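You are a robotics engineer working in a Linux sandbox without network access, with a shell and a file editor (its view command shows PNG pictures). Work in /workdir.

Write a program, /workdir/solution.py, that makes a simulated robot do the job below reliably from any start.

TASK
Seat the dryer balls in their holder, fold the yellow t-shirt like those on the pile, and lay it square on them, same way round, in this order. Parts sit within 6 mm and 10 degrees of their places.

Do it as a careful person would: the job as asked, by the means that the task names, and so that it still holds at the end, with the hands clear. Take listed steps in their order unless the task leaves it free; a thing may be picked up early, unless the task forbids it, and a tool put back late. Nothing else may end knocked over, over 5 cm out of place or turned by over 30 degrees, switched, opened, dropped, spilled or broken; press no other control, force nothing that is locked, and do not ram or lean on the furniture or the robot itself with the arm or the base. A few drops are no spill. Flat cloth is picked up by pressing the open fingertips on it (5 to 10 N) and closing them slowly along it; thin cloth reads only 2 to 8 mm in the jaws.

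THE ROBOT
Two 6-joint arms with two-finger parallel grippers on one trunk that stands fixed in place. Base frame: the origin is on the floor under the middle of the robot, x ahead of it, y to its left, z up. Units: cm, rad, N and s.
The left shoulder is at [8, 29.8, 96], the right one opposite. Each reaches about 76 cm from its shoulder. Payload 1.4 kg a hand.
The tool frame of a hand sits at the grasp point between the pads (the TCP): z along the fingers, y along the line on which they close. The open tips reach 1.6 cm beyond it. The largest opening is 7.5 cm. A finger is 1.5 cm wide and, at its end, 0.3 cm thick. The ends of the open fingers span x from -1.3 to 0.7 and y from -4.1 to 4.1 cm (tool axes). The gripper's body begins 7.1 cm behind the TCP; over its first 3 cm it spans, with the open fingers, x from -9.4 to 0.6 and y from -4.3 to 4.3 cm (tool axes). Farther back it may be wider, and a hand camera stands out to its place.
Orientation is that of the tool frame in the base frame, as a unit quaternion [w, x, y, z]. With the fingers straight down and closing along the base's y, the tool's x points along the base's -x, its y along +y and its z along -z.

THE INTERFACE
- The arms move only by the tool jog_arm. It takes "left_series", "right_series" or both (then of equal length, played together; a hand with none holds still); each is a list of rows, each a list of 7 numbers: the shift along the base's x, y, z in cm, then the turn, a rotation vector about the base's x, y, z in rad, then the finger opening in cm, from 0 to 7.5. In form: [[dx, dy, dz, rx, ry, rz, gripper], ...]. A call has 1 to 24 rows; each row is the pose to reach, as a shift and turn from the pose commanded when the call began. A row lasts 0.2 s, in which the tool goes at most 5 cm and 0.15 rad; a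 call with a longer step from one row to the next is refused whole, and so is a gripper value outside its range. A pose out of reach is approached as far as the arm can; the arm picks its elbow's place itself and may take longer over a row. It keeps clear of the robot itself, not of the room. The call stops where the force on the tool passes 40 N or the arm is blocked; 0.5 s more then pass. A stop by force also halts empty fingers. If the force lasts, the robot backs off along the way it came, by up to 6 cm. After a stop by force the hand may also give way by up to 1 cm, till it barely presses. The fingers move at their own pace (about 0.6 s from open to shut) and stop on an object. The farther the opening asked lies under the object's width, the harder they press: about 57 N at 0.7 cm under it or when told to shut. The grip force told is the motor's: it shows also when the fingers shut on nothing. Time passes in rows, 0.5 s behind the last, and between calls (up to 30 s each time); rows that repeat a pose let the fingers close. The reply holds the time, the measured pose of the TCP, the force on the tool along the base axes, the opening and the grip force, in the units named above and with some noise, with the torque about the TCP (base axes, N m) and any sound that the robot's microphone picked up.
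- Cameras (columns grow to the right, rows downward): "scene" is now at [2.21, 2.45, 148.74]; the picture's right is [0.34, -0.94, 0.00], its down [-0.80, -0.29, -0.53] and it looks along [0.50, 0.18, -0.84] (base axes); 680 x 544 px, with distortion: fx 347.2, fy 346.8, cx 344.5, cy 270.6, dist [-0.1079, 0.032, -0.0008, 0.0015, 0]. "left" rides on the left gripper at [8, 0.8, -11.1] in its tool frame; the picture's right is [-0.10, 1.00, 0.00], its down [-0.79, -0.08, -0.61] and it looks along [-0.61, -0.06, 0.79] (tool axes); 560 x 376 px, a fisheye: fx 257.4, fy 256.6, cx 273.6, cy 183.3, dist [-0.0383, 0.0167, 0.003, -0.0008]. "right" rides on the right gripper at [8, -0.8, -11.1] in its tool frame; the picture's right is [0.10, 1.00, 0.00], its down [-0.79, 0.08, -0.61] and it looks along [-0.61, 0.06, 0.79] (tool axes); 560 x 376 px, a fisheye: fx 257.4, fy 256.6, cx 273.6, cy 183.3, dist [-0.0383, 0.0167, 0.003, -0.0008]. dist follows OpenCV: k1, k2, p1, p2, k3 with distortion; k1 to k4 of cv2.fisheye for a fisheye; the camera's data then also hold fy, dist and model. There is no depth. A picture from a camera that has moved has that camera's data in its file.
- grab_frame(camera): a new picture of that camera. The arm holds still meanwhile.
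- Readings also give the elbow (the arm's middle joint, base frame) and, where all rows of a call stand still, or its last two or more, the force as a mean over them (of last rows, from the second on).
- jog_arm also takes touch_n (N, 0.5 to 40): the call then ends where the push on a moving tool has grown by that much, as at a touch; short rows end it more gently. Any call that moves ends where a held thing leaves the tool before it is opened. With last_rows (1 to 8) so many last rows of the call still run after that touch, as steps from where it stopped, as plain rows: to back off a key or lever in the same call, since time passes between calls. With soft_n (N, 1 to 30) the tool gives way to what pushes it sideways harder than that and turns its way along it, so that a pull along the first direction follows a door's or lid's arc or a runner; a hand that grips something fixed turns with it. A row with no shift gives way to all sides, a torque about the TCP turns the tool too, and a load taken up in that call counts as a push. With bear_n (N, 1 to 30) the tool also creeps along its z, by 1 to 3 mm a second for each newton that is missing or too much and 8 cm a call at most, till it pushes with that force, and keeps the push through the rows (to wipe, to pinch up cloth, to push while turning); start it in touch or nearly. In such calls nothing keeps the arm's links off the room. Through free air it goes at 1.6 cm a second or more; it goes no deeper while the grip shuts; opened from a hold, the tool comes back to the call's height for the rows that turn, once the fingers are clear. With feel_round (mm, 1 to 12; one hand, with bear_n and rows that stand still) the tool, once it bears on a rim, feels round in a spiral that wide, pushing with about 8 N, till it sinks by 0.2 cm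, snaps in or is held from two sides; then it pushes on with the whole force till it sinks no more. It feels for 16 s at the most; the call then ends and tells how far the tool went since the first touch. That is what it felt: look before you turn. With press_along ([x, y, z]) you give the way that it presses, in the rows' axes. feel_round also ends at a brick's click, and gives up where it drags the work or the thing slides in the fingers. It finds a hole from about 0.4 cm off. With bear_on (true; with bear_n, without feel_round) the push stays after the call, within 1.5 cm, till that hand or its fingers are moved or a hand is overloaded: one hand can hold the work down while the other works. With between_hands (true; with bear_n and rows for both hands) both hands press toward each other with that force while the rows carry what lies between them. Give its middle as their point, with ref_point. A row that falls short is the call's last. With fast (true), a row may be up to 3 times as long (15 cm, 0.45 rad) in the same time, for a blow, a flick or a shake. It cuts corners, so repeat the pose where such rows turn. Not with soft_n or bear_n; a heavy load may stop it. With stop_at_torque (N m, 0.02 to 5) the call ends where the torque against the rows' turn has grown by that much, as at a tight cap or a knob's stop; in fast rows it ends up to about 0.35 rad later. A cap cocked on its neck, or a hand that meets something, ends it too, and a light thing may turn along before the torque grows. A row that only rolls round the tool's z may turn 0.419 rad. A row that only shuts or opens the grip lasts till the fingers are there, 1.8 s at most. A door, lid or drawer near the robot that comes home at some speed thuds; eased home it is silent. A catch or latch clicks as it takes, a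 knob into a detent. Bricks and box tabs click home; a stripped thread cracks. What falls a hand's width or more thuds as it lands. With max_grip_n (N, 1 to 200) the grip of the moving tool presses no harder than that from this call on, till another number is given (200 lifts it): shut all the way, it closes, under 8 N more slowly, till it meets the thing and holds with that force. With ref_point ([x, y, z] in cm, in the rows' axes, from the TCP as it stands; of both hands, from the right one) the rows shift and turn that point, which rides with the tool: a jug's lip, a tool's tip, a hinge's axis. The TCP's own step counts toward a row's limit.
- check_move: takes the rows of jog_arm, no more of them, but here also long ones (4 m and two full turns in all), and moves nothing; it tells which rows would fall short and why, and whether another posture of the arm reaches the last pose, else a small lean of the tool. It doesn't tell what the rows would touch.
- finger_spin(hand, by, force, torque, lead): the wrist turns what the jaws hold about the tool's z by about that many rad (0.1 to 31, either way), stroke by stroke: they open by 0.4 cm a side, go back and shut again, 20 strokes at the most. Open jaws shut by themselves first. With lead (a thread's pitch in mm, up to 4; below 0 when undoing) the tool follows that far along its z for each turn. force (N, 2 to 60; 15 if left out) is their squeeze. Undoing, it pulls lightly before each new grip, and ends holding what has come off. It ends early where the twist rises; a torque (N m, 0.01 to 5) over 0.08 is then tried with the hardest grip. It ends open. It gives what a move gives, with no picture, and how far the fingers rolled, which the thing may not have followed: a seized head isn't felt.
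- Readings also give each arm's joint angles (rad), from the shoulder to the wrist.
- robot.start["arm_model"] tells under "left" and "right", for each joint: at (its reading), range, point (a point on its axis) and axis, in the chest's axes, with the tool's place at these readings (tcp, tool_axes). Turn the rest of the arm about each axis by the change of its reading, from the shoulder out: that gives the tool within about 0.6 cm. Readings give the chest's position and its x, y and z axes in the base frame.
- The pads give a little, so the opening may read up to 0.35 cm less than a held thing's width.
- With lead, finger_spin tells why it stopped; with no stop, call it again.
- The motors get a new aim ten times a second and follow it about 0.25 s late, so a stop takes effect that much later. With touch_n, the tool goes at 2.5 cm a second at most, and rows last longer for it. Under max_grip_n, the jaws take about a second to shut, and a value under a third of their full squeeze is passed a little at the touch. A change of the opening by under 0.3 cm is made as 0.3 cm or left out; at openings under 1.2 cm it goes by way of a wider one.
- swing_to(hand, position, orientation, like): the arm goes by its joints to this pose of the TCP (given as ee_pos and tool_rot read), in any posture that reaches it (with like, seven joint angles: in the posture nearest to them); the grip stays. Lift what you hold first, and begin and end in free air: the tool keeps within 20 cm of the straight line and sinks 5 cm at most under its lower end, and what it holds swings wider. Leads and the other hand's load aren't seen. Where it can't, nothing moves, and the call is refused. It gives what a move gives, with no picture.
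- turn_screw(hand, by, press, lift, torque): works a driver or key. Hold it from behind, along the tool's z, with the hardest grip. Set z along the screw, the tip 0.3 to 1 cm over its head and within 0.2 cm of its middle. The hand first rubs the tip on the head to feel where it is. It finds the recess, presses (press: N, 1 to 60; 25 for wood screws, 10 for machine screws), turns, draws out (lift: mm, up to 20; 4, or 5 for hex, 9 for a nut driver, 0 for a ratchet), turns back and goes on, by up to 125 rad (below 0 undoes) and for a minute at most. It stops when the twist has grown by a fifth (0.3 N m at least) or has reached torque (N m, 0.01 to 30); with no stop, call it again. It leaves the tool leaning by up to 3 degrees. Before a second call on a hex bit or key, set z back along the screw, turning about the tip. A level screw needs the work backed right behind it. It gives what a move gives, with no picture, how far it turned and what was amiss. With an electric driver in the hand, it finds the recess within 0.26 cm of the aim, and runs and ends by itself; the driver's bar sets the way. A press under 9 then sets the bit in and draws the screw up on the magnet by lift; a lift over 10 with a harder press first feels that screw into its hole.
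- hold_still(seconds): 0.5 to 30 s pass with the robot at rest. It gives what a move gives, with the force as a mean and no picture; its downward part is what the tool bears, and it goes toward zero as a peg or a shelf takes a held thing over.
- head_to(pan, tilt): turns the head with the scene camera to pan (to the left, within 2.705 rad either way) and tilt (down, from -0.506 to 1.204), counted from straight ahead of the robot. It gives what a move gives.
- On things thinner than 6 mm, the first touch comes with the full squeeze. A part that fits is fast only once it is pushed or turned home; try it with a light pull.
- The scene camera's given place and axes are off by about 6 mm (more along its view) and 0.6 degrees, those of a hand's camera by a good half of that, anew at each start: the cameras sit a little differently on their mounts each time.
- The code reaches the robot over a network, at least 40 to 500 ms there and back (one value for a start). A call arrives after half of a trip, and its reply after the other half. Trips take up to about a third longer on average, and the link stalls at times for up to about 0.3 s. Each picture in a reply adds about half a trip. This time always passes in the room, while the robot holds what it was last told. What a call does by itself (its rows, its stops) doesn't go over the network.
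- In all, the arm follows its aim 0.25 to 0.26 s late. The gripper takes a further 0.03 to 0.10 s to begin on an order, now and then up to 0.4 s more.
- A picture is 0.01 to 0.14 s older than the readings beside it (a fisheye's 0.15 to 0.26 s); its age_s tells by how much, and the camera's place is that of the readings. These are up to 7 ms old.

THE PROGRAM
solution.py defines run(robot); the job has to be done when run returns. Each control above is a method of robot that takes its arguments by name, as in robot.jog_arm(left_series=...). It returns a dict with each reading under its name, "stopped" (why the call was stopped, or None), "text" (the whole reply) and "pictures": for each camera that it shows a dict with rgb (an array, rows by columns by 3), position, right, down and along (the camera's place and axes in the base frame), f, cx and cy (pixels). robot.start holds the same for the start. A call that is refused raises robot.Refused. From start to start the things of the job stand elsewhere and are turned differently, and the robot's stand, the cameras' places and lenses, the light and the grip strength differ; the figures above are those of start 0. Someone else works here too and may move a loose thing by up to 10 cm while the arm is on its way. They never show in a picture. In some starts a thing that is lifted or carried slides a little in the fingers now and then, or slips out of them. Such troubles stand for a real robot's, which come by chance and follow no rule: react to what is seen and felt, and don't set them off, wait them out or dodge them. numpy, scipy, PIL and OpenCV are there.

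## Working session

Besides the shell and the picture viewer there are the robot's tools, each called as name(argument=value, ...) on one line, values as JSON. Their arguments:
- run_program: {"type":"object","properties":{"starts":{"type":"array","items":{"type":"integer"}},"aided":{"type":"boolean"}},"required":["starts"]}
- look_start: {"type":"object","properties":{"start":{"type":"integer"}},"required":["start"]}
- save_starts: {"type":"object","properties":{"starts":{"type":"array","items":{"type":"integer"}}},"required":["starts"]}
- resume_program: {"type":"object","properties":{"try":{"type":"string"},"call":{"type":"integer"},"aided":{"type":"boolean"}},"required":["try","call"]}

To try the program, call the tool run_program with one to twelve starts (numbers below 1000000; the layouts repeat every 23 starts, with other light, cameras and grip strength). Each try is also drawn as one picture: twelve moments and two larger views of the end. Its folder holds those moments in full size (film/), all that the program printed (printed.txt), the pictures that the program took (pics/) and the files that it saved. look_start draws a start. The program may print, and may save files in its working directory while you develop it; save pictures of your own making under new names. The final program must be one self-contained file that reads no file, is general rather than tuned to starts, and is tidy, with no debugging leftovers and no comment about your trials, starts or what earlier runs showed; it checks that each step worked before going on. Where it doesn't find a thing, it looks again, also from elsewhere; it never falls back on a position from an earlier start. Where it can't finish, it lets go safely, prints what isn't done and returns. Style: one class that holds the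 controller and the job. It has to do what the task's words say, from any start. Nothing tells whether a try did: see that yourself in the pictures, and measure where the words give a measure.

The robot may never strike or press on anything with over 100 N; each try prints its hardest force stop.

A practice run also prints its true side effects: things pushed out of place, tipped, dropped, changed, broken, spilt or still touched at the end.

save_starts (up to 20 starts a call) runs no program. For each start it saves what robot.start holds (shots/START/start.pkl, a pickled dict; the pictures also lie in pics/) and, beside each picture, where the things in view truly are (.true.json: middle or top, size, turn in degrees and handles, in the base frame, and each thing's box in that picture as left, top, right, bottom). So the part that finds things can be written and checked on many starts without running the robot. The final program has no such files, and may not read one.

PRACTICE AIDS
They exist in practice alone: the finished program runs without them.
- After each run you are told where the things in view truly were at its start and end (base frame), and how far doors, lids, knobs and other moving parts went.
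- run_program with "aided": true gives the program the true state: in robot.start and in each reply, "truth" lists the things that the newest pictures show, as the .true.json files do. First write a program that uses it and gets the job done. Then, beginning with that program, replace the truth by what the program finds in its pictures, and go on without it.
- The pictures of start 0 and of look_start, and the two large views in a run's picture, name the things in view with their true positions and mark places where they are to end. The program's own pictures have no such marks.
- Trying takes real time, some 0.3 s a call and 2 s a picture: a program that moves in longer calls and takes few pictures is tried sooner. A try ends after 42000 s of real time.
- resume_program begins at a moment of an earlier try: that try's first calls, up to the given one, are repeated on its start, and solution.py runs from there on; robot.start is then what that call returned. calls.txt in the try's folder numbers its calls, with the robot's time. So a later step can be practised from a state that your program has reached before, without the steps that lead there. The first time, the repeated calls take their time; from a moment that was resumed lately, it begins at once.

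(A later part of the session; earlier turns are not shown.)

```bash
cd /workdir; ls; ls src dev; wc -l src/* dev/*.py; cat src/a_head.py
```

```text
dev
pics
runs
shots
solution.py
src
start0
dev:
__pycache__
base.py
big.py
cam.py
core.py
data.py
e1.py
e10.py
e11.py
e12.py
e13.py
e14.py
e15.py
e16.py
e2.py
e3.py
e4.py
e5.py
e6.py
e7.py
e8.py
e9.py
layouts.py
lib.py
mock.py
sheet.py
tops.py
tv.py

src:
a_head.py
c_see.py
   224 src/a_head.py
   241 src/c_see.py
   184 dev/base.py
    15 dev/big.py
    25 dev/cam.py
   278 dev/core.py
    11 dev/data.py
    21 dev/e1.py
    88 dev/e10.py
   102 dev/e11.py
     8 dev/e12.py
    20 dev/e13.py
    10 dev/e14.py
    13 dev/e15.py
    12 dev/e16.py
    10 dev/e2.py
    54 dev/e3.py
    69 dev/e4.py
     7 dev/e5.py
     4 dev/e6.py
    22 dev/e7.py
    62 dev/e8.py
    83 dev/e9.py
    23 dev/layouts.py
    26 dev/lib.py
    55 dev/mock.py
     9 dev/sheet.py
    15 dev/tops.py
     7 dev/tv.py
  1698 total
"""Seat the dryer balls, fold the yellow t-shirt and lay it on the pile.

Lengths are in cm and angles in degrees. Things are located with the scene camera; just before a
hand takes or sets down something, its own camera tells how far its readings are off at that place.
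A hand's position is that of the middle of its fingertips.
"""
import itertools
import re
from types import SimpleNamespace
import os, time, builtins  #DBG

import cv2
import numpy as np
from scipy import ndimage
from scipy.spatial.transform import Rotation as Rot

HANDS = ('left', 'right')
SIDE = {'left': 1, 'right': -1}
UP = np.array([0., 0., 1.])
TIP = np.array([-0.3, 0., 1.6])  # middle of the fingertips, tool axes
DOWN = Rot.from_matrix(np.diag([-1., 1., -1.]))
JOINT_RANGES = np.array([[-2.58, 3.01], [-1.53, 2.05], [0.035, 3.05],
                         [-1.535, 1.535], [0.035, 3.10], [-2.059, 2.059]])

TABLE, TABLE_DEPTH = 74.0, 52.0
BALL_RADIUS, BALL_Z, SEATED_Z = 2.42, TABLE + 2.35, TABLE + 2.9
HOLDER_HALF, HOLDER_TOP = (10.0, 3.6), TABLE + 2.1
CUP_PITCH, CUP_RADIUS = 6.4, 2.55
PILE_TOP = TABLE + 4.1
# Half the outline of a folded shirt, from the collar round to the fold.
FOLDED_OUTLINE = [(9.0, 0), (9.2, 3), (9.75, 4.6), (8.6, 6.3), (7.0, 8.7), (4, 8.9),
                  (-7.5, 8.3), (-9.2, 7), (-9.75, 3), (-9.75, 0)]
SHIRT_WIDTH, SHIRT_LENGTH, SHIRT_AREA = 28.0, 37.5, 1095.0
np.set_printoptions(precision=1, suppress=True, linewidth=170)  #DBG
_log = open('log.txt', 'a') if '_start' in os.getcwd() else None  #DBG
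def note(*a): builtins.print(*[round(float(x), 2) if isinstance(x, (float, np.floating)) else x for x in a], file=_log, flush=True)  #DBG


def vec(*values):
    return np.array(values, float)


def at(point, z):
    return vec(point[0], point[1], z)


def norm(v):
    return np.linalg.norm(v, axis=-1)


def unit(v):
    return v / np.maximum(norm(v), 1e-9)[..., None]


def perp(u):
    return vec(-u[1], u[0])


def heading(u):
    return np.degrees(np.arctan2(u[1], u[0]))


def toward(angle):
    return vec(np.cos(np.radians(angle)), np.sin(np.radians(angle)))


def wrap(angle):
    return (angle + 180) % 360 - 180


def grid(half, step):
    """Offsets that fill a square, one a row."""
    line = np.arange(-half, half + step / 2, step)
    return np.stack(np.meshgrid(line, line), -1).reshape(-1, 2)


def placed(points, centre, yaw):
    """Points given along and across a thing, in the base frame."""
    u = toward(yaw)
    return centre + np.asarray(points, float) @ np.array([u, perp(u)])


def about_z(angle):
    return Rot.from_euler('z', angle, degrees=True)


def leaning(tilt, direction):
    """The turn that swings a hanging tool's tips out in the given direction."""
    return Rot.from_rotvec(at(-perp(toward(direction)), 0) * np.radians(tilt))


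def orient(yaw, tilt=0.0):
    """Fingers down, closing across the direction yaw and tilted out along it."""
    return leaning(tilt, yaw) * about_z(yaw) * DOWN


def shoulder(hand):
    return vec(6, 30 * SIDE[hand], 96)


def azimuth(hand, point):
    return heading(point[:2] - shoulder(hand)[:2])


def posture(hand, tip, rot):
    """The arm's margin to its limits (below zero: out of reach) and points along its body."""
    upper, fore = 26.4, 25.224
    axes, side, origin = rot.as_matrix(), SIDE[hand], shoulder(hand)
    wrist = tip - axes @ (TIP + vec(4.4, 0, 16.63)) - origin
    out = unit(at(wrist, 0))
    across, z = at(perp(out), 0), axes[:, 2]
    pitch = np.arctan2(-z[2], z @ out)
    pitch += 2 * np.pi * (pitch < -2.0)
    radius, height = wrist @ out - 2 - 7.4 * np.cos(pitch), wrist[2] + 7.4 * np.sin(pitch)
    span = np.hypot(radius, height)
    if span > upper + fore - 0.05:
        return -1, None
    bend = np.arccos(np.clip((span ** 2 - upper ** 2 - fore ** 2) / (2 * upper * fore), -1, 1))
    lift = np.arctan2(radius, height) - np.arctan2(fore * np.sin(bend), upper + fore * np.cos(bend))
    zero = np.cross(across, UP * np.sin(pitch) - out * np.cos(pitch))
    joints = vec(-side * np.arctan2(out[1], out[0]), lift, bend + 0.2402,
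                 pitch - lift - bend - 0.2402 + np.pi / 2,
                 np.pi / 2 + side * np.arcsin(np.clip(z @ across, -1, 1)),
                 -side * np.arctan2(np.cross(zero, -axes[:, 0]) @ z, -zero @ axes[:, 0]))
    margin = min(np.min(joints - JOINT_RANGES[:, 0]), np.min(JOINT_RANGES[:, 1] - joints),
                 (upper + fore - span) / 25)
    elbow = origin + out * (2 + upper * np.sin(lift)) + UP * upper * np.cos(lift)
    forearm = origin + out * (2 + radius) + UP * height - elbow
    body = [elbow + forearm * k for k in (0.25, 0.5, 0.75, 1)] + [origin + wrist]
    body += [tip + axes @ k for k in ([-4, 0, -12], [5, 0, -13], [-4, 0, -17])]
    return margin, np.array(body)


def within_reach(hand, tip, rot):
    """The orientation, tilted away from the shoulder as little as reach needs; else None."""
    best, found = 0.03, None
    for tilt in range(0, 110, 3):
        tilted = leaning(tilt, azimuth(hand, tip)) * rot
        margin = posture(hand, tip, tilted)[0]
        if margin > 0.1:
            return tilted
        if margin > best + 0.004:
            best, found = margin, tilted
    return found


def project(picture, points):
    """Pixel positions of points in the base frame."""
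    rays = np.asarray(points, float) - picture['position']
    x, y, z = (rays @ picture[axis] for axis in ('right', 'down', 'along'))
    k = picture['dist']
    if picture['model'] == 'fisheye':
        radius = np.maximum(np.hypot(x, y), 1e-9)
        angle = np.arctan2(radius, z)
        scale = angle * np.polyval([k[3], k[2], k[1], k[0], 1], angle ** 2) / radius
        u, v = x * scale, y * scale
    else:
        x, y = x / np.maximum(z, 1e-3), y / np.maximum(z, 1e-3)
        r2 = x * x + y * y
        scale = np.polyval([k[4], k[1], k[0], 1], r2)
        u = x * scale + 2 * k[2] * x * y + k[3] * (r2 + 2 * x * x)
        v = y * scale + k[2] * (r2 + 2 * y * y) + 2 * k[3] * x * y
    return np.stack([u * picture['f'] + picture['cx'], v * picture['fy'] + picture['cy']], -1)


def sample(picture, layer, points):
    """What a layer of the picture holds where the points appear; NaN outside the picture."""
    pixels = project(picture, points)
    flat = pixels.reshape(-1, 2).astype(np.float32)
    padded = np.resize(flat, (len(flat) // 1000 + 1, 1000, 2))
    values = cv2.remap(picture[layer], padded, None, cv2.INTER_LINEAR, borderValue=(np.nan,) * 4)
    depth = picture[layer].shape[2:]
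    return values.reshape(-1, *depth)[:len(flat)].reshape(*pixels.shape[:-1], *depth)


def develop(picture, hidden=None):
    """Adds colour layers, taken relative to the table's grey so that the light drops out."""
    log = np.log(cv2.GaussianBlur(picture['rgb'].astype(np.float32), (0, 0), 0.6) + 6)
    colour = np.dstack([log[..., 0] - log[..., 1], log[..., 1] - log[..., 2], log[..., 1]])
    grey = (abs(colour[..., 0] - 0.05) < 0.2) & (abs(colour[..., 1] - 0.1) < 0.25)
    if grey.any():
        grey &= colour[..., 2] >= np.percentile(colour[..., 2][grey], 60)
        colour -= np.median(colour[grey], 0)
    red, yellow, _ = np.moveaxis(colour, -1, 0)
    layers = {
        'colour': colour,
        'yellow': (yellow > 0.4) & (red < 0.65 * yellow) & (red > -0.1),
        'wood': np.clip((red - 0.06) / 0.16, 0, 1) * (yellow < 1.5 * red) * (yellow > 0.35 * red),
        'red': np.clip((red - 0.15) / 0.4, 0, 1) * (yellow < 0.4 * red)}
    for name, layer in layers.items():
        layers[name] = layer.astype(np.float32)
        if hidden is not None:
            layers[name][hidden] = np.nan
    return {**picture, **layers}


def from_above(picture, layer, low, high, z, step):
    """A layer redrawn as seen from above on the level z, and the place of each of its cells."""
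    xy = np.stack(np.meshgrid(np.arange(low[0], high[0], step), np.arange(low[1], high[1], step),
                              indexing='ij'), -1)
    return sample(picture, layer, np.dstack([xy, np.full(xy.shape[:2], z)])), xy


def trailing_path(start, first, goal, last, drawbar, allowed):
    """A bent path along which a dragged thing's heading goes from first to last.

    Gives points and headings; allowed tells for each point whether the hand may go there.
    """
    knees = (start + goal) / 2 + grid(44, 2)
    t = np.linspace(0, 1, 41)[:, None, None]
    paths = ((1 - t) ** 3 * start + 1.5 * t * (1 - t) ** 2 * (start + knees)
             + 3 * t * t * (1 - t) * knees + t ** 3 * goal)
    headings, swerve, length = [np.full(len(knees), np.radians(first))], 0, 0
    for step in np.diff(paths, axis=0):
        angle = np.arctan2(step[:, 1], step[:, 0]) - headings[-1]
        headings.append(headings[-1] + norm(step) * np.sin(angle) / drawbar)
        swerve, length = np.maximum(swerve, 1 - np.cos(angle)), length + norm(step)
    headings = np.degrees(headings)
    cost = abs(wrap(headings[-1] - last)) + 20 * swerve + 0.2 * length + 20 * (~allowed(paths)).sum(0)
    best = cost.argmin()
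    note('  trail knee', knees[best], 'err', wrap(headings[-1, best] - last), 'swerve', np.degrees(np.arccos(1 - swerve[best])), 'len', length[best])  #DBG
    return paths[::5, best], headings[::5, best]
```

```bash
cd /workdir; cat src/c_see.py
```

```text
    # ------------------------------------------------------------------ seeing

    def look(self):
        """A new picture from the scene camera."""
        reply = self.robot.grab_frame(camera='scene')
        self.scene = develop(reply['pictures']['scene'])
        self.things = reply.get('truth') or []  #DBG

    def look_from(self, hand):
        """A new picture from a hand's camera, with the gripper and the lens's rim blanked out."""
        picture = self.robot.grab_frame(camera=hand)['pictures'][hand]
        rot, half = self.rot(hand), self.now[hand + '_opening'] / 2
        tcp = self.tip(hand) - rot.apply(TIP)
        hidden = cv2.dilate((picture['rgb'].max(2) < 8).astype(np.uint8), np.ones((9, 9)))
        hidden[250:] = 1
        for side in (1, -1):
            finger = [(x, side * (half + y), 2.0) for x in (-1, 0.6) for y in (-0.45, 0.7)]
            finger += [(x, side * (half + y), -5) for x in (-3, 0.8) for y in (-0.4, 3.4)]
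            corners = project(picture, tcp + rot.apply(finger)).astype(np.int32)
            cv2.fillConvexPoly(hidden, cv2.convexHull(corners), 1)
        return develop(picture, hidden > 0)

    def search(self, finder, what):
        """What finder makes of the scene; where it finds nothing, the head turns and looks again."""
        found = finder()
        for pan in (0.0, -0.45, 0.45):
            if found is not None:
                break
            self.park(*HANDS, wide=pan != 0)
            self.now = self.robot.head_to(pan=pan, tilt=0.95)
            self.look()
            found = finder()
            self.now = self.robot.head_to(pan=0.0, tilt=0.95)
        if found is None:
            raise RuntimeError(f'I cannot find {what}')
        return found

    def find_table(self):
        """The x of the table's front edge."""
        colour, xy = from_above(self.scene, 'colour', (12, -25), (55, 25), TABLE, 0.2)
        light = np.median(np.nan_to_num(colour[..., 2], nan=-2), axis=1)
        rise = (light[6:] - light[:-6]) * (light[6:] > -0.3)
        return xy[rise.argmax() + 3, 0, 0] if rise.max() > 0.3 else None

    def patches(self, layer, z, gap):
        """The patches of one colour on the table, each as its points, the largest first."""
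        values, xy = from_above(self.scene, layer, (self.edge - 1, -95),
                                (self.edge + TABLE_DEPTH, 85), z, 0.25)
        mask = ndimage.binary_opening(values > 0.5)
        labels, count = ndimage.label(ndimage.binary_dilation(mask, iterations=gap))
        return sorted((xy[mask & (labels == k + 1)] for k in range(count)), key=len, reverse=True)

    @staticmethod
    def fit_pose(score, centre, yaw, span, turn):
        """The centre and yaw near the given ones that score best, found from coarse to fine."""
        for half, step, swing in ((span, 0.4, turn), (0.4, 0.1, turn / 5)):
            centres = centre + grid(half, step)
            yaws = yaw + np.linspace(-swing, swing, 9)
            scores = np.array([score(centres, y) for y in yaws])
            i, j = np.unravel_index(scores.argmax(), scores.shape)
            centre, yaw = centres[j], yaws[i]
        return SimpleNamespace(centre=centre, yaw=yaw, score=scores.max())

    @staticmethod
    def contrast(picture, layer, centres, yaw, points, normals, z, width=0.3):
        """For each centre, how much more of the layer lies inside each edge point than outside."""
        sides = []
        for offset in (-width, width):
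            xy = centres[:, None] + placed(points + offset * normals, 0, yaw)
            sides.append(sample(picture, layer, np.dstack([xy, np.broadcast_to(z, xy.shape[:2])])))
        return sides[0] - sides[1]

    def fit_holder(self, picture, centre, yaw, span, turn):
        """The holder's pose, by its outline and the rims of its empty cups."""
        long, wide = HOLDER_HALF
        edge = [((a, s * wide), (0, s)) for s in (1, -1) for a in np.linspace(-9.3, 9.3, 14)]
        edge += [((s * long, b), (s, 0)) for s in (1, -1) for b in np.linspace(-3, 3, 8)]
        points, normals = np.array(edge, float).transpose(1, 0, 2)
        sight = picture['position'][:2] - placed(points, centre, yaw)
        z = np.where((placed(normals, 0, yaw) * sight).sum(1) > 0, TABLE, HOLDER_TOP)
        spokes = np.array([toward(a) for a in range(0, 360, 24)] * 3)
        rims = spokes * CUP_RADIUS + np.repeat([[-CUP_PITCH, 0], [0, 0], [CUP_PITCH, 0]], 15, axis=0)

        def score(centres, angle):
            outline = self.contrast(picture, 'wood', centres, angle, points, normals, z)
            cups = self.contrast(picture, 'colour', centres, angle, rims, spokes, HOLDER_TOP)
            shade = np.clip(-cups[..., 2], -0.4, 0.4) * (abs(cups[..., 0]) < 0.12)
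            return (np.nansum(outline, 1) + np.nansum(shade, 1)) / len(points)

        return self.fit_pose(score, centre, yaw, span, turn)

    def find_holder(self):
        fits = []
        for points in self.patches('wood', HOLDER_TOP, 5):
            if 40 < len(points) / 16 < 260:
                axis = np.linalg.eigh(np.cov(points.T))[1][:, 1]
                fits.append(self.fit_holder(self.scene, points.mean(0), heading(axis), 3.2, 10))
        best = max(fits, key=lambda fit: fit.score, default=None)
        if best is None or best.score < 0.4:
            return None
        best.cups = placed([(k * CUP_PITCH, 0) for k in (-1, 0, 1)], best.centre, best.yaw)
        return best

    def find_pile(self):
        """The pose of the pile's top shirt; its yaw points to the collar."""
        patches = self.patches('red', PILE_TOP - 1.1, 3)
        if not patches or len(patches[0]) / 16 < 200:
            return None
        corners = np.array(FOLDED_OUTLINE + [(a, -b) for a, b in FOLDED_OUTLINE[-2::-1]], float)
        points, normals = [], []
        for a, b in zip(corners, corners[1:]):
            count = int(np.ceil(norm(b - a)))
            points += [a + (b - a) * (k + 0.5) / count for k in range(count)]
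            normals += [-perp(unit(b - a))] * count
        points, normals = np.array(points), np.array(normals)

        def score(centres, angle):
            return np.nansum(self.contrast(self.scene, 'red', centres, angle, points, normals,
                                           PILE_TOP - 1.1, 0.4), 1) / len(points)

        best = max((self.fit_pose(score, patches[0].mean(0), yaw, 1.6, 15) for yaw in range(0, 360, 30)),
                   key=lambda fit: fit.score)
        best.yaw = wrap(best.yaw)
        best.outline = placed(points, best.centre, best.yaw)
        return best if best.score > 0.5 else None

    @staticmethod
    def roundness(picture, centres, radius=BALL_RADIUS):
        """For each centre, how well a grey ball there explains the picture (0 to 1)."""
        sight = unit(centres - picture['position'])
        first = unit(np.cross(sight, [0, 1, 0]))
        angles = np.linspace(0, 2 * np.pi, 20, endpoint=False)[:, None]
        ring = (first[:, None] * np.cos(angles) + np.cross(sight, first)[:, None] * np.sin(angles)) * radius
        core, inner, outer = (sample(picture, 'colour', centres[:, None] + ring * k) for k in (0.55, 0.86, 1.14))
        step = np.minimum(norm(outer - inner) / 0.3, 1) - 0.3 * np.minimum(norm(inner - core) / 0.6, 1)
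        grey = (norm(inner[..., :2]) < 0.17) & (core[..., 2] > -1.25) & (inner[..., 2] < 0)
        return np.where(np.isnan(step), 0.25, step * grey).mean(1)

    def find_balls(self):
        """The middles of up to three balls, as they appear on the level of a ball on the table."""
        colour, xy = from_above(self.scene, 'colour', (self.edge, -85),
                                (self.edge + TABLE_DEPTH, 85), BALL_Z, 0.4)
        shade = colour[..., 2]
        spots = xy[(norm(colour[..., :2]) < 0.15) & (shade < -0.15) & (shade > -1.2)]
        scores = self.roundness(self.scene, np.c_[spots, np.full(len(spots), BALL_Z)])
        balls = []
        while len(balls) < 3 and len(spots) and scores.max() > 0.5:
            near = spots[scores.argmax()] + grid(0.4, 0.1)
            near = np.c_[near, np.full(len(near), BALL_Z)]
            fine = self.roundness(self.scene, near)
            weight = np.maximum(fine - fine.max() + 0.05, 0)
            balls.append(weight @ near / weight.sum())
            self.ball_scores = getattr(self, 'ball_scores', [])[-3:] + [round(float(scores.max()), 2)]  #DBG
            scores[norm(spots - balls[-1][:2]) < 4] = 0
        self.ball_rest = scores.max() if len(scores) else 0  #DBG
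        return balls or None

    def on_level(self, point, z):
        """Where the scene camera's ray through the point meets the level z."""
        eye = self.scene['position']
        return eye + (point - eye) * (z - eye[2]) / (point[2] - eye[2])

    def find_shirt(self, z=TABLE + 0.4):
        """The yellow shirt as it appears on the level z: points, outline, area and depth map."""
        step, low = 0.2, vec(self.edge - 8, -90)
        values, xy = from_above(self.scene, 'yellow', low, (self.edge + TABLE_DEPTH + 4, 60), z, step)
        mask = cv2.morphologyEx((values > 0.5).astype(np.uint8), cv2.MORPH_OPEN, np.ones((3, 3)))
        contours = cv2.findContours(mask, cv2.RETR_EXTERNAL, cv2.CHAIN_APPROX_NONE)[0]
        contour = max(contours, key=cv2.contourArea, default=None)
        if contour is None or cv2.contourArea(contour) * step ** 2 < 100:
            return None
        mask = cv2.drawContours(mask * 0, [contour], -1, 1, -1) > 0
        depth = (ndimage.distance_transform_edt(mask) - ndimage.distance_transform_edt(~mask)) * step
        return SimpleNamespace(points=xy[mask], outline=low + contour[:, 0, ::-1] * step, z=z, low=low,
                               step=step, xy=xy, depth=depth, area=mask.sum() * step ** 2)

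    def look_at_shirt(self, z=TABLE + 0.4):
        self.look()
        self.shirt = self.search(lambda: self.find_shirt(z), 'the yellow t-shirt')
        note('LOOK', self.now['t'], round(time.time() - self.t0), 'area', round(self.shirt.area), [(t['centre'], t['own_corners'], t['neck']) for t in self.things if 'yellow' in t['name']])  #DBG

    def depth_in_shirt(self, points):
        """How far inside the shirt's outline the points lie (below zero: outside)."""
        cells = np.moveaxis((points - self.shirt.low) / self.shirt.step, -1, 0)
        return ndimage.map_coordinates(self.shirt.depth, cells, order=1, mode='nearest')

    def inside(self, point, depth):
        """The nearest point that lies that deep inside the shirt's outline."""
        deep = self.shirt.xy[self.shirt.depth > min(depth, self.shirt.depth.max() / 2)]
        return deep[norm(deep - point).argmin()]

    @staticmethod
    def outermost(points, direction, band=0.4):
        """The middle of those points that reach farthest in the direction."""
        extent = points @ unit(direction)
        return points[extent > extent.max() - band].mean(0)

    def heap_ends(self, near=None):
        """The heap's two protruding ends: a pointed one (sleeve) and a blunt one (collar)."""
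        centre = self.shirt.points.mean(0)
        rays = self.shirt.outline - centre
        angles = np.round(heading(rays.T)).astype(int) % 360
        radius = np.zeros(360)
        np.maximum.at(radius, angles, norm(rays))
        radius = ndimage.maximum_filter1d(radius, 3, mode='wrap')
        pointed, blunt = (ndimage.gaussian_filter1d(radius, s, mode='wrap') for s in (3, 7))
        blunt -= 0.5 * ndimage.gaussian_filter1d(radius, 25, mode='wrap')
        collars = range(360) if near is None else range(int(near) - 45, int(near) + 46)
        collar, gap = max(itertools.product(collars, range(110, 150)),
                          key=lambda c: blunt[c[0] % 360] + pointed[(c[0] - c[1]) % 360])
        return [centre + toward(a) * radius[a % 360] for a in (collar - gap, collar)]

    def shirt_frame(self, yaw=180.0):
        """Axes of the shirt: a runs from the middle of the hem to the collar, b across it."""
        points, best = self.shirt.points, None
        for angle in yaw + np.arange(-30, 31.0):
            a, b = points @ toward(angle), points @ perp(toward(angle))
            hem = np.percentile(a, 0.5) - 0.15
            body = b[a < hem + 16]
            low, high = np.percentile(body, [0.7, 99.3]) + vec(-0.15, 0.15)
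            fill = len(body) * self.shirt.step ** 2 / (16 * (high - low))
            if best is None or fill > best.fill:
                best = SimpleNamespace(origin=placed((hem, (low + high) / 2), 0, angle), yaw=angle,
                                       width=high - low, length=a.max() - 0.2 - hem, fill=fill)
        note('  frame', best.origin, best.yaw, 'W', best.width, 'L', best.length, 'fill', best.fill)  #DBG
        return best

    @staticmethod
    def in_frame(frame, points):
        return placed(points - frame.origin, 0, -frame.yaw)

    def packet_frame(self, yaw):
        """The smallest rectangle round the folded shirt, its yaw near the given one."""
        outline = self.shirt.outline
        yaw = min(yaw + np.arange(-35, 36.0), key=lambda y: np.ptp(placed(outline, 0, -y), axis=0).prod())
        local = placed(outline, 0, -yaw)
        length, width = np.ptp(local, axis=0)
        centre = placed((local.min(0) + local.max(0)) / 2, 0, yaw)
        note('  packet', centre, yaw, 'L', length, 'W', width, 'fill', self.shirt.area / length / width)  #DBG
        return SimpleNamespace(origin=centre, yaw=yaw, length=length, width=width)
```

```bash
cd /workdir; cat dev/core.py
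```

```text
import time, os, builtins, itertools
import numpy as np, cv2
from scipy.spatial.transform import Rotation as Rot
from scipy import ndimage
np.set_printoptions(precision=1,suppress=True,linewidth=160)
START=int(os.getcwd().split('start')[-1].split('_')[0]) if 'start' in os.getcwd() else -1
_log=open('log.txt','a') if START>=0 else None
def print(*a): builtins.print(*a,file=_log,flush=True)
DOWN=Rot.from_matrix(np.diag([-1.,1,-1]))
HANDS=('left','right'); SIDE={'left':1,'right':-1}; TZ=74.0
def V(*a): return np.array(a,float)
def unit(a): a=np.asarray(a,float); return a/max(np.linalg.norm(a),1e-9)
def at(p,z): return V(p[0],p[1],z)
def perp(u): return V(-u[1],u[0])
def ang(u): return np.degrees(np.arctan2(u[1],u[0]))
def dirn(a): return V(np.cos(np.radians(a)),np.sin(np.radians(a)))
UP=V(0,0,1); TIP=V(-0.3,0,1.6)
LIM=np.array([[-2.58,3.01],[-1.53,2.05],[0.035,3.05],[-1.535,1.535],[0.035,3.10],[-2.059,2.059]])
def ik(h,tip,R):
    """margin to the limits (negative: out of reach), elbow, wrist"""
    M=R.as_matrix(); s=SIDE[h]; S=V(6,30*s,96)
    w=tip-M@(TIP+V(4.4,0,16.63))-S
    a=np.arctan2(w[1],w[0]); rad=V(np.cos(a),np.sin(a),0); n=V(-np.sin(a),np.cos(a),0)
    z=M[:,2]; phi=np.arctan2(-z[2],z@rad)
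    if phi<-2.0: phi+=2*np.pi
    r=w@rad-2-7.4*np.cos(phi); hh=w[2]+7.4*np.sin(phi)
    d=np.hypot(r,hh); A,B=26.4,25.224
    if d>A+B-0.05: return -1,None
    el=np.arccos(np.clip((d*d-A*A-B*B)/(2*A*B),-1,1))
    q2=np.arctan2(r,hh)-np.arctan2(B*np.sin(el),A+B*np.cos(el))
    q3=el+0.2402
    q4=phi-(q2+q3-np.pi/2)
    l=rad*np.cos(phi)-UP*np.sin(phi); ax=np.cross(n,-l)
    q5=np.pi/2+s*np.arcsin(np.clip(z@n,-1,1))
    x=-M[:,0]; q6=np.arctan2(np.cross(ax,x)@z,ax@x)*-s
    q=V(-s*a,q2,q3,q4,q5,q6)
    m=min(np.min(q-LIM[:,0]),np.min(LIM[:,1]-q),(A+B-d)/25)
    elbow=S+rad*(2+A*np.sin(q2))+UP*A*np.cos(q2); wrist=S+rad*(2+r)+UP*hh
    pts=[elbow+(wrist-elbow)*k for k in (0.25,.5,.75,1)]+[S+w]+[tip+M@V(*k) for k in ((-4,0,-12),(5,0,-13),(-4,0,-17))]
    return m,np.array(pts)
def orient(yaw=0.,tilt=0.,az=None):
    az=np.radians(yaw if az is None else az)
    return Rot.from_rotvec(V(np.sin(az),-np.cos(az),0)*np.radians(tilt))*Rot.from_euler('z',yaw,degrees=True)*DOWN
def azimuth(h,p): return np.degrees(np.arctan2(p[1]-30*SIDE[h],p[0]-6))
def keep(h,p,R,margin=0.1):
    az=np.radians(azimuth(h,p)); best=(0.03,None)
    for t in np.arange(0,110,3.):
        Q=Rot.from_rotvec(V(np.sin(az),-np.cos(az),0)*np.radians(t))*R; m=ik(h,p,Q)[0]
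        if m>margin: return Q
        if m>best[0]+0.004: best=(m,Q)
    return best[1]
def project(p,P):
    d=np.asarray(P,float)-p['position']
    x=d@p['right']; y=d@p['down']; z=d@p['along']; k=p['dist']
    if p['model']=='fisheye':
        r=np.hypot(x,y); th=np.arctan2(r,z); t2=th*th
        s=th*(1+t2*(k[0]+t2*(k[1]+t2*(k[2]+t2*k[3]))))/np.maximum(r,1e-9)
        u,v=x*s,y*s
    else:
        z=np.maximum(z,1e-3);x=x/z;y=y/z;r2=x*x+y*y
        s=1+r2*(k[0]+r2*(k[1]+r2*k[4]))
        u=x*s+2*k[2]*x*y+k[3]*(r2+2*x*x); v=y*s+k[2]*(r2+2*y*y)+2*k[3]*x*y
    return np.stack([u*p['f']+p['cx'],v*p['fy']+p['cy']],-1)
class Plan:
    """a picture redrawn as seen from above on the level z; index [i,j] lies at lo+res*(i,j)"""
    def __init__(s,pic,lo,hi,z,res):
        s.lo=V(*lo); s.res=res
        s.xy=np.stack(np.meshgrid(np.arange(lo[0],hi[0],res),np.arange(lo[1],hi[1],res),indexing='ij'),-1)
        uv=project(pic,np.dstack([s.xy,np.full(s.xy.shape[:2],z)])).astype(np.float32)
        s.rgb=cv2.remap(pic['rgb'],uv[...,0],uv[...,1],cv2.INTER_LINEAR)
        s.uv=uv; f=np.log(cv2.GaussianBlur(pic['rgb'].astype(np.float32),(0,0),0.6)+6)
        c=np.dstack([f[...,0]-f[...,1],f[...,1]-f[...,2],f[...,1]])
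        grey=(abs(c[...,0]-0.05)<0.2)&(abs(c[...,1]-0.1)<0.25); grey&=c[...,2]>np.percentile(c[...,2][grey],60)
        s.a,s.b,s.v=np.moveaxis(cv2.remap(c-np.median(c[grey],0),uv[...,0],uv[...,1],cv2.INTER_LINEAR),-1,0)
        m=(s.b>0.40)&(s.a<0.65*s.b)&(s.a>-0.1)
        s.yellow=cv2.morphologyEx(m.astype(np.uint8),cv2.MORPH_OPEN,np.ones((3,3)))
        cs,_=cv2.findContours(s.yellow,cv2.RETR_EXTERNAL,cv2.CHAIN_APPROX_NONE)
        s.cs=cs
        if cs:
            c=max(cs,key=cv2.contourArea); s.mask=cv2.drawContours(s.yellow*0,[c],-1,1,-1)>0
            s.C=s.lo+c[:,0,::-1]*res; s.P=s.xy[s.mask]; s.area=s.mask.sum()*res*res
            s.sdf=(ndimage.distance_transform_edt(~s.mask)-ndimage.distance_transform_edt(s.mask))*res
    def sample(s,a,pts):
        pts=np.asarray(pts); ij=(pts[...,:2]-s.lo)/s.res
        return ndimage.map_coordinates(a.astype(np.float32),np.moveaxis(ij,-1,0),order=1,mode='nearest')
class Stop(Exception): pass
class Core:
    def __init__(s,robot):
        s.r=robot; s.now=robot.start; s.t0=time.time()
        s.grip={h:(robot.start[h+'_opening'] if robot.start[h+'_opening']>1.5 else 0.) for h in HANDS}
        s.grip={h:min(g,7.5) for h,g in s.grip.items()}
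        s.aim={h:(s.tip(h),s.rot(h)) for h in HANDS}; s.bias={h:V(0,0,0) for h in HANDS}; s.view=None; s.shift={h:V(0,0) for h in HANDS}
    def rot(s,h): q=s.now[h+'_tool_rot']; return Rot.from_quat([q[1],q[2],q[3],q[0]])
    def tip(s,h): return np.array(s.now[h+'_ee_pos'])+s.rot(h).apply(TIP)
    def series(s,h,poses,origin=None):
        p0,R0=origin or s.aim[h]
        return [[*map(float,p-R.apply(TIP)-p0+R0.apply(TIP)),*map(float,(R*R0.inv()).as_rotvec()),float(g)] for p,R,g in poses]
    def move(s,paths,speed=4.7,turn=0.14,free=True,**kw):
        """paths: hand -> way points (tip,R,opening[,speed]); None keeps the value"""
        cur={h:(*s.aim[h],s.grip[h]) for h in paths}; rows={h:[] for h in paths}
        for k in range(max(len(w) for w in paths.values())):
            nxt={}; n=1
            for h,w in paths.items():
                p,R,g,*v=w[min(k,len(w)-1)]
                nxt[h]=(cur[h][0] if p is None else p-s.bias[h],cur[h][1] if R is None else R,cur[h][2] if g is None else g)
                a=(nxt[h][1]*cur[h][1].inv()).magnitude()
                n=max(n,int(np.ceil(max(np.linalg.norm(nxt[h][0]-cur[h][0])/(v[0] if v else speed),a/turn)-1e-6)))
            for h in paths:
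                w=(nxt[h][1]*cur[h][1].inv()).as_rotvec()
                rows[h]+=[(cur[h][0]+(nxt[h][0]-cur[h][0])*i/n,Rot.from_rotvec(w*i/n)*cur[h][1],nxt[h][2]) for i in range(1,n+1)]
            cur=nxt
        if not kw.get('fast'): kw.pop('fast',0)
        for a in range(0,len(rows[h]),24):
            r=s.r.jog_arm(**{h+'_series':s.series(h,rows[h][a:a+24]) for h in paths},**kw); s.now=r
            for h in paths: *s.aim[h],s.grip[h]=rows[h][a:a+24][-1]
            short=[k+': '+str(r[k]) for k in r if 'reach' in k or 'short' in k]
            if r['stopped'] or short:
                print('stopped:',r['stopped'],short)
                for h in paths: s.aim[h]=(s.tip(h)-s.bias[h],s.rot(h))
                return False
        for h in paths:
            if free:
                s.bias[h]=s.tip(h)-s.aim[h][0]
                if (s.rot(h)*s.aim[h][1].inv()).magnitude()>0.1: print('rot off',h); s.aim[h]=(s.aim[h][0],s.rot(h))
        return True
    def clear(s,paths):
        r=s.r.check_move(**{h+'_series':s.series(h,[(p,R,4) for p,R in w]) for h,w in paths.items()})
        if 'short' in r['text']: print('   check:',r['text'][:110].replace('\n',' '))
        return 'short' not in r['text']
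    def options(s,h,pts,yaw,span=40,spin=None,lean=0):
        """ways to hold the hand along pts (pts[1] is the pinch): cost, orientations, arm points"""
        out=[]
        for dy in np.arange(-span,span+1,15.):
            for t in (0,10,20,28,36,43):
                R=orient(yaw+dy,t)
                m=ik(h,pts[1],R)[0]
                if m<0.04: continue
                Rs=[keep(h,p,R if spin is None else (spin[k] if isinstance(spin[k],Rot) else Rot.from_euler('z',spin[k],degrees=True))*R) for k,p in enumerate(pts)]; Rs[1]=R
                if any(Q is None for Q in Rs): continue
                out.append((abs(dy)+abs(t-lean)*0.7+max(0,0.1-m)*300,Rs,np.array([ik(h,p,Q)[1] for p,Q in zip(pts,Rs)]),(round(yaw+dy),t)))
        return sorted(out,key=lambda o:o[0])
    def choose(s,tips,yaws,**kw):
        opts={h:s.options(h,tips[h],yaws[h],**kw) for h in tips}; ranked=[]
        for combo in itertools.product(*opts.values()):
            c=sum(o[0] for o in combo); gap=99
            if len(combo)==2:
                gap=np.linalg.norm(combo[0][2][:,:,None]-combo[1][2][:,None],axis=-1).min(); c+=max(0,17-gap)*15
            ranked.append((c,gap,combo))
        ranked.sort(key=lambda r:r[0]); worst=0
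        for c,gap,combo in ranked:
            if gap<worst+0.7: continue
            if s.clear({h:list(zip(tips[h],o[1])) for h,o in zip(tips,combo)}):
                print('  style',[o[3] for o in combo],'gap',round(gap,1)); return {h:o[1] for h,o in zip(tips,combo)}
            print('   failed',[o[3] for o in combo],round(gap,1))
            if len(combo)==2: worst=gap
        raise Stop('no way to hold the hands')
    def grab(s,cam):
        r=s.r.grab_frame(camera=cam)
        if cam=='scene': s.things=r.get('truth',[]); s.truth={t['name']:t for t in s.things}
        return r['pictures'][cam]
    def look(s,tag=''):
        globals()['TAG']=tag; s.pic=s.grab('scene'); s.view=Plan(s.pic,(10,-85),(90,50),74.4,0.2)
        y=s.truth.get('yellow t-shirt')
        if y: print('LOOK',tag,s.now['t'],round(time.time()-s.t0),'area',round(s.view.area),{k:v for k,v in y.items() if k not in('name','box','corners')})
        return s.view
    def via(s,h,p,R,start=None):
        """a point half way to (p,R) that keeps the wrist from turning through its stop"""
        p0,R0=start or s.aim[h]; m=(p0+p)/2; m[2]=max(m[2],min(max(p0[2],p[2]),90))
        A,B=(Rot.from_euler('z',-azimuth(h,q),degrees=True)*Q*DOWN.inv() for q,Q in((p0,R0),(p,R)))
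        Q=Rot.from_euler('z',azimuth(h,m),degrees=True)*Rot.from_rotvec((A.as_rotvec()+B.as_rotvec())/2)*DOWN
        K=keep(h,m,Q)
        return m,Q if K is None else K,None
    def park(s,*hands):
        paths={}
        for h in hands or HANDS:
            p=V(19,42*SIDE[h],100); a=at(s.tip(h),max(s.tip(h)[2],86))
            Ra=keep(h,a,s.aim[h][1]); Rp=keep(h,p,orient(azimuth(h,p),6)); paths[h]=[(a,Ra,None),s.via(h,p,Rp,(a,Ra)),(p,Rp,None)]
        s.move(paths)
    def fingers(s,h,pic):
        m=np.zeros(pic['rgb'].shape[:2],np.uint8); R=s.rot(h); o=s.tip(h)-R.apply(TIP); w=s.now[h+'_opening']/2
        for k in (1,-1):
            P=[(x,k*y,2.0) for x in (-1.0,0.6) for y in (w-0.45,w+0.7)]+[(x,k*y,-5) for x in (-3,0.8) for y in (w-0.4,w+3.4)]
            cv2.fillConvexPoly(m,cv2.convexHull(project(pic,o+R.apply(P)).astype(np.int32)),1)
        m[250:]=1; m[cv2.dilate((pic['rgb'].max(2)<8).astype(np.uint8),np.ones((9,9)))>0]=1
        return m
    def offset(s,h,p):
        """where the hand's camera sees the cloth round p, less where the scene camera saw it"""
        pic=s.grab(h); w=Plan(pic,p[:2]-8,p[:2]+8,74.4,0.1); s.dbg=w
        if not w.cs: return V(0,0)
        E=w.lo+np.concatenate(w.cs)[:,0,::-1]*w.res
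        w.hidden=cv2.remap(s.fingers(h,pic),w.uv[...,0],w.uv[...,1],cv2.INTER_NEAREST,borderValue=1)
        E=E[(w.sample(w.hidden,E)<0.5)&(np.linalg.norm(E-p[:2],axis=1)<6.5)]
        if len(E)<25: print('  offset',h,'none'); return V(0,0)
        g=np.arange(-2.5,2.51,0.1); D=np.stack(np.meshgrid(g,g,indexing='ij'),-1).reshape(-1,2)
        cost=np.minimum(abs(s.view.sample(s.view.sdf,E[None,::2]-s.shift[h]-D[:,None])+0.1),0.8).mean(1)+0.03*(D**2).sum(1)
        d=D[cost.argmin()]; print('  offset',h,s.shift[h]+d,'n',len(E),'cost',round(cost.min(),2))
        if cost.min()>0.45: return V(0,0)
        s.shift[h]=s.shift[h]+d*0.7
        return d
    def pinch(s,pts,R,over,w=3.5,press=0.6,refine=True,z=TZ):
        s.move({h:[s.via(h,*over[h]),(over[h][0],over[h][1],w),(at(pts[h],z+3.0),R[h],w,3.5)] for h in pts})
        off={h:(s.offset(h,pts[h]) if refine else V(0,0)) for h in pts}
        gs=[g for g in (w-0.8,w-1.6,w-2.4) if g>1.2]+[0,0,0]
        s.move({h:[(at(pts[h][:2]+off[h],z+0.8),None,w,1.5),(at(pts[h][:2]+off[h],z-press+0.3),None,w,0.7)]+[(at(pts[h][:2]+off[h],z-press-0.2*(i%2)),None,g) for i,g in enumerate(gs)] for h in pts},free=False)
        for h in pts: print('  closed',h,s.now['t'],s.tip(h),'want',pts[h][:2]+off[h],s.now[h+'_contact_force'],s.now[h+'_opening'])
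        return off
    def carry(s,routes,yaws,w=3.5,speed=4.0,snap=None,refine=True,speeds=None,z=TZ,release=3.5,away=None,watch=None,**kw):
        """routes: hand -> points of the tips; the first is where the cloth is pinched"""
        tips={h:[p+at(s.shift[h],0) for p in [r[0]+UP*8]+list(r)+[r[-1]+UP*7]] for h,r in routes.items()}
        if kw.get('spin') is not None: kw['spin']=[0]+list(kw['spin'])+[kw['spin'][-1]]
        Rs=s.choose(tips,yaws,**kw)
        off=s.pinch({h:t[1] for h,t in tips.items()},{h:R[1] for h,R in Rs.items()},{h:(tips[h][0],Rs[h][0]) for h in tips},w=w,refine=refine,z=z)
        N=len(tips[h:=list(tips)[0]])
        if min(s.now[h+'_opening'] for h in tips)<0.1:
            print('  EMPTY'); s.move({h:[(tips[h][1]+UP*.5,None,w)]*3+[(tips[h][0],Rs[h][0],None)] for h in tips}); s.park(*tips); return False
        way={h:[(tips[h][k]+at(off[h],0),Rs[h][k],None,speeds[k-2] if speeds else speed if k<N-2 else speed*0.7) for k in range(2,N-1)] for h in tips}
        cuts=[0]+list(snap or [])+[N]
        for a,b in zip(cuts,cuts[1:]):
            seg={h:way[h][a:b] for h in tips}
            if b==N:
                for h in tips:
                    e=way[h][-1][0]; d=V(0,0,0) if away is None else at(away[h],0)
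                    seg[h]+=[(e+UP*0.2*k,None,release if k>1 else None) for k in (1,2,3,4)]+[(e+UP*2.5+d,Rs[h][-1],None,2),(e+UP*7+d,Rs[h][-1],None,3.5)]
            if not s.move(seg,free=b==N,fast=bool(speeds and max(speeds)>5)):
                s.move({h:[w for w in way[h][-1:]]+[(None,None,release)]*3+[(way[h][-1][0]+UP*7,Rs[h][-1],None)] for h in tips}); s.park(*tips); return False
            if b<N:
                print('  held',[(s.tip(h),s.now[h+'_opening'],s.now[h+'_contact_force']) for h in tips])
                if watch is None: s.grab('scene')
                else:
                    d=watch(b)
                    for h in tips: way[h][b:]=[(w[0]+d,*w[1:]) for w in way[h][b:]]
        s.park(*tips); return True
    def balls(s):
        s.look()
        H=s.truth['ball holder']; a=np.radians(H['yaw']+90); c=V(*H['centre'])
        cups=[c+k*6.4*V(np.cos(a),np.sin(a),0) for k in(-1,0,1)]
        bs=sorted([V(*t['centre']) for t in s.things if t['name']=='dryer ball'],key=lambda b:-b[1])
        first=bs[0].copy()
        def carry(h,a,b,yb):
            Ra=s.options(h,[a,at(a,75.2)],azimuth(h,a),span=0)[0][1][1]; Rb=s.options(h,[b,at(b,75.8)],yb,span=45)[0][1][1]
            a=a+Ra.apply(TIP); b=b+Rb.apply(TIP)
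            s.move({h:[(a+UP*10,keep(h,a+UP*10,Ra),7.5),(a+UP*3,Ra,7.5)]})
            ok=s.move({h:[(a+UP*.5,Ra,7.5,1.5),(a+UP*.3,Ra,4.),(a+UP*.5,Ra,4.),(a+UP*.3,Ra,4.),(a+UP*10,keep(h,a+UP*10,Ra),None),(b+UP*10,keep(h,b+UP*10,Rb),None),(b+UP*3,Rb,None)]})
            if not ok: return s.move({h:[(s.tip(h)+UP*8,None,7.5)]})
            s.move({h:[(b+UP*.4,Rb,None,1.2),(b+UP*.2,None,None),(b+UP*.4,None,6.5),(b+UP*.2,None,6.5),(b+UP*.4,None,6.5),(b+UP*10,keep(h,b+UP*10,Rb),None)]})
        for tries in range(9):
            s.look(); H=s.truth['ball holder']; c=V(*H['centre']); a=np.radians(H['yaw']+90); cups=[c+k*6.4*V(np.cos(a),np.sin(a),0) for k in(-1,0,1)]
            bs=[V(*t['centre']) for t in s.things if t['name']=='dryer ball']
            free=[c for c in cups if all(np.linalg.norm((b-c)[:2])>2 for b in bs)]; bs=[b for b in bs if b[2]<76.6]
            if not bs or not free: break
            b=max(bs,key=lambda b:b[1]); cup=free[0]
            if np.hypot(b[0]-6,b[1]-30)>58:
                m=V(first[0],6,76.3); carry('right',b,m,azimuth('right',m)); s.park('right'); continue
            y=(H['yaw']+90-azimuth('left',cup)+90)%180-90+azimuth('left',cup)
            carry('left',b,at(cup,77),y); s.park('left')
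    def own(s): y=s.truth['yellow t-shirt']; return np.array(y['own_corners'])[:,:2],V(*y['neck'][:2])
    def frame(s,prior=0,width=None,side=0):
        """middle of the hem, axis, width, length; with side, that edge lies width/2 from the axis"""
        P=s.view.P; C=s.view.C; best=None
        for a in np.arange(prior-30,prior+30.1,1):
            u=dirn(a); A=P@u; B=P@perp(u); a0=np.percentile(A,0.5)-0.15; low=A<a0+16
            b0,b1=np.percentile(B[low],[0.7,99.3])+V(-.15,.15)
            if side: fill=(low&(B*side>max(b0*side,b1*side)-10)).sum()/10
            else: fill=low.sum()/(b1-b0)
            if best is None or fill>best[0]: best=(fill,u,a0,b0,b1,A.max()-0.2)
        fill,u,a0,b0,b1,a1=best
        if side>0: b0=b1-width
        if side<0: b1=b0+width
        print('  frame',u*a0+perp(u)*(b0+b1)/2,round(ang(u)),'W',round(b1-b0,1),'L',round(a1-a0,1),'fill',round(fill*0.04/16,2))
        return u*a0+perp(u)*(b0+b1)/2,u,b1-b0,a1-a0
    def inward(s,p,d):
        """the point d inside the outline nearest to p"""
        Q=s.view.xy[s.view.sdf<-d]; return Q[np.linalg.norm(Q-p,axis=1).argmin()]
    def lay(s,a,b,yc,prof,slack=0.5,yaws=(-60,60),mid=None,**kw):
        half=np.linalg.norm(a-b)/2-slack; routes={}
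        for h,p in zip(HANDS,(a,b)):
            routes[h]=[at(p,TZ),at(p,84)]+[V(x,yc+SIDE[h]*(half-(0.3 if k==len(prof)-1 else 0)),z) for k,(x,z) in enumerate(prof)]
        return s.carry(routes,dict(zip(HANDS,yaws)),span=60,**kw)
```

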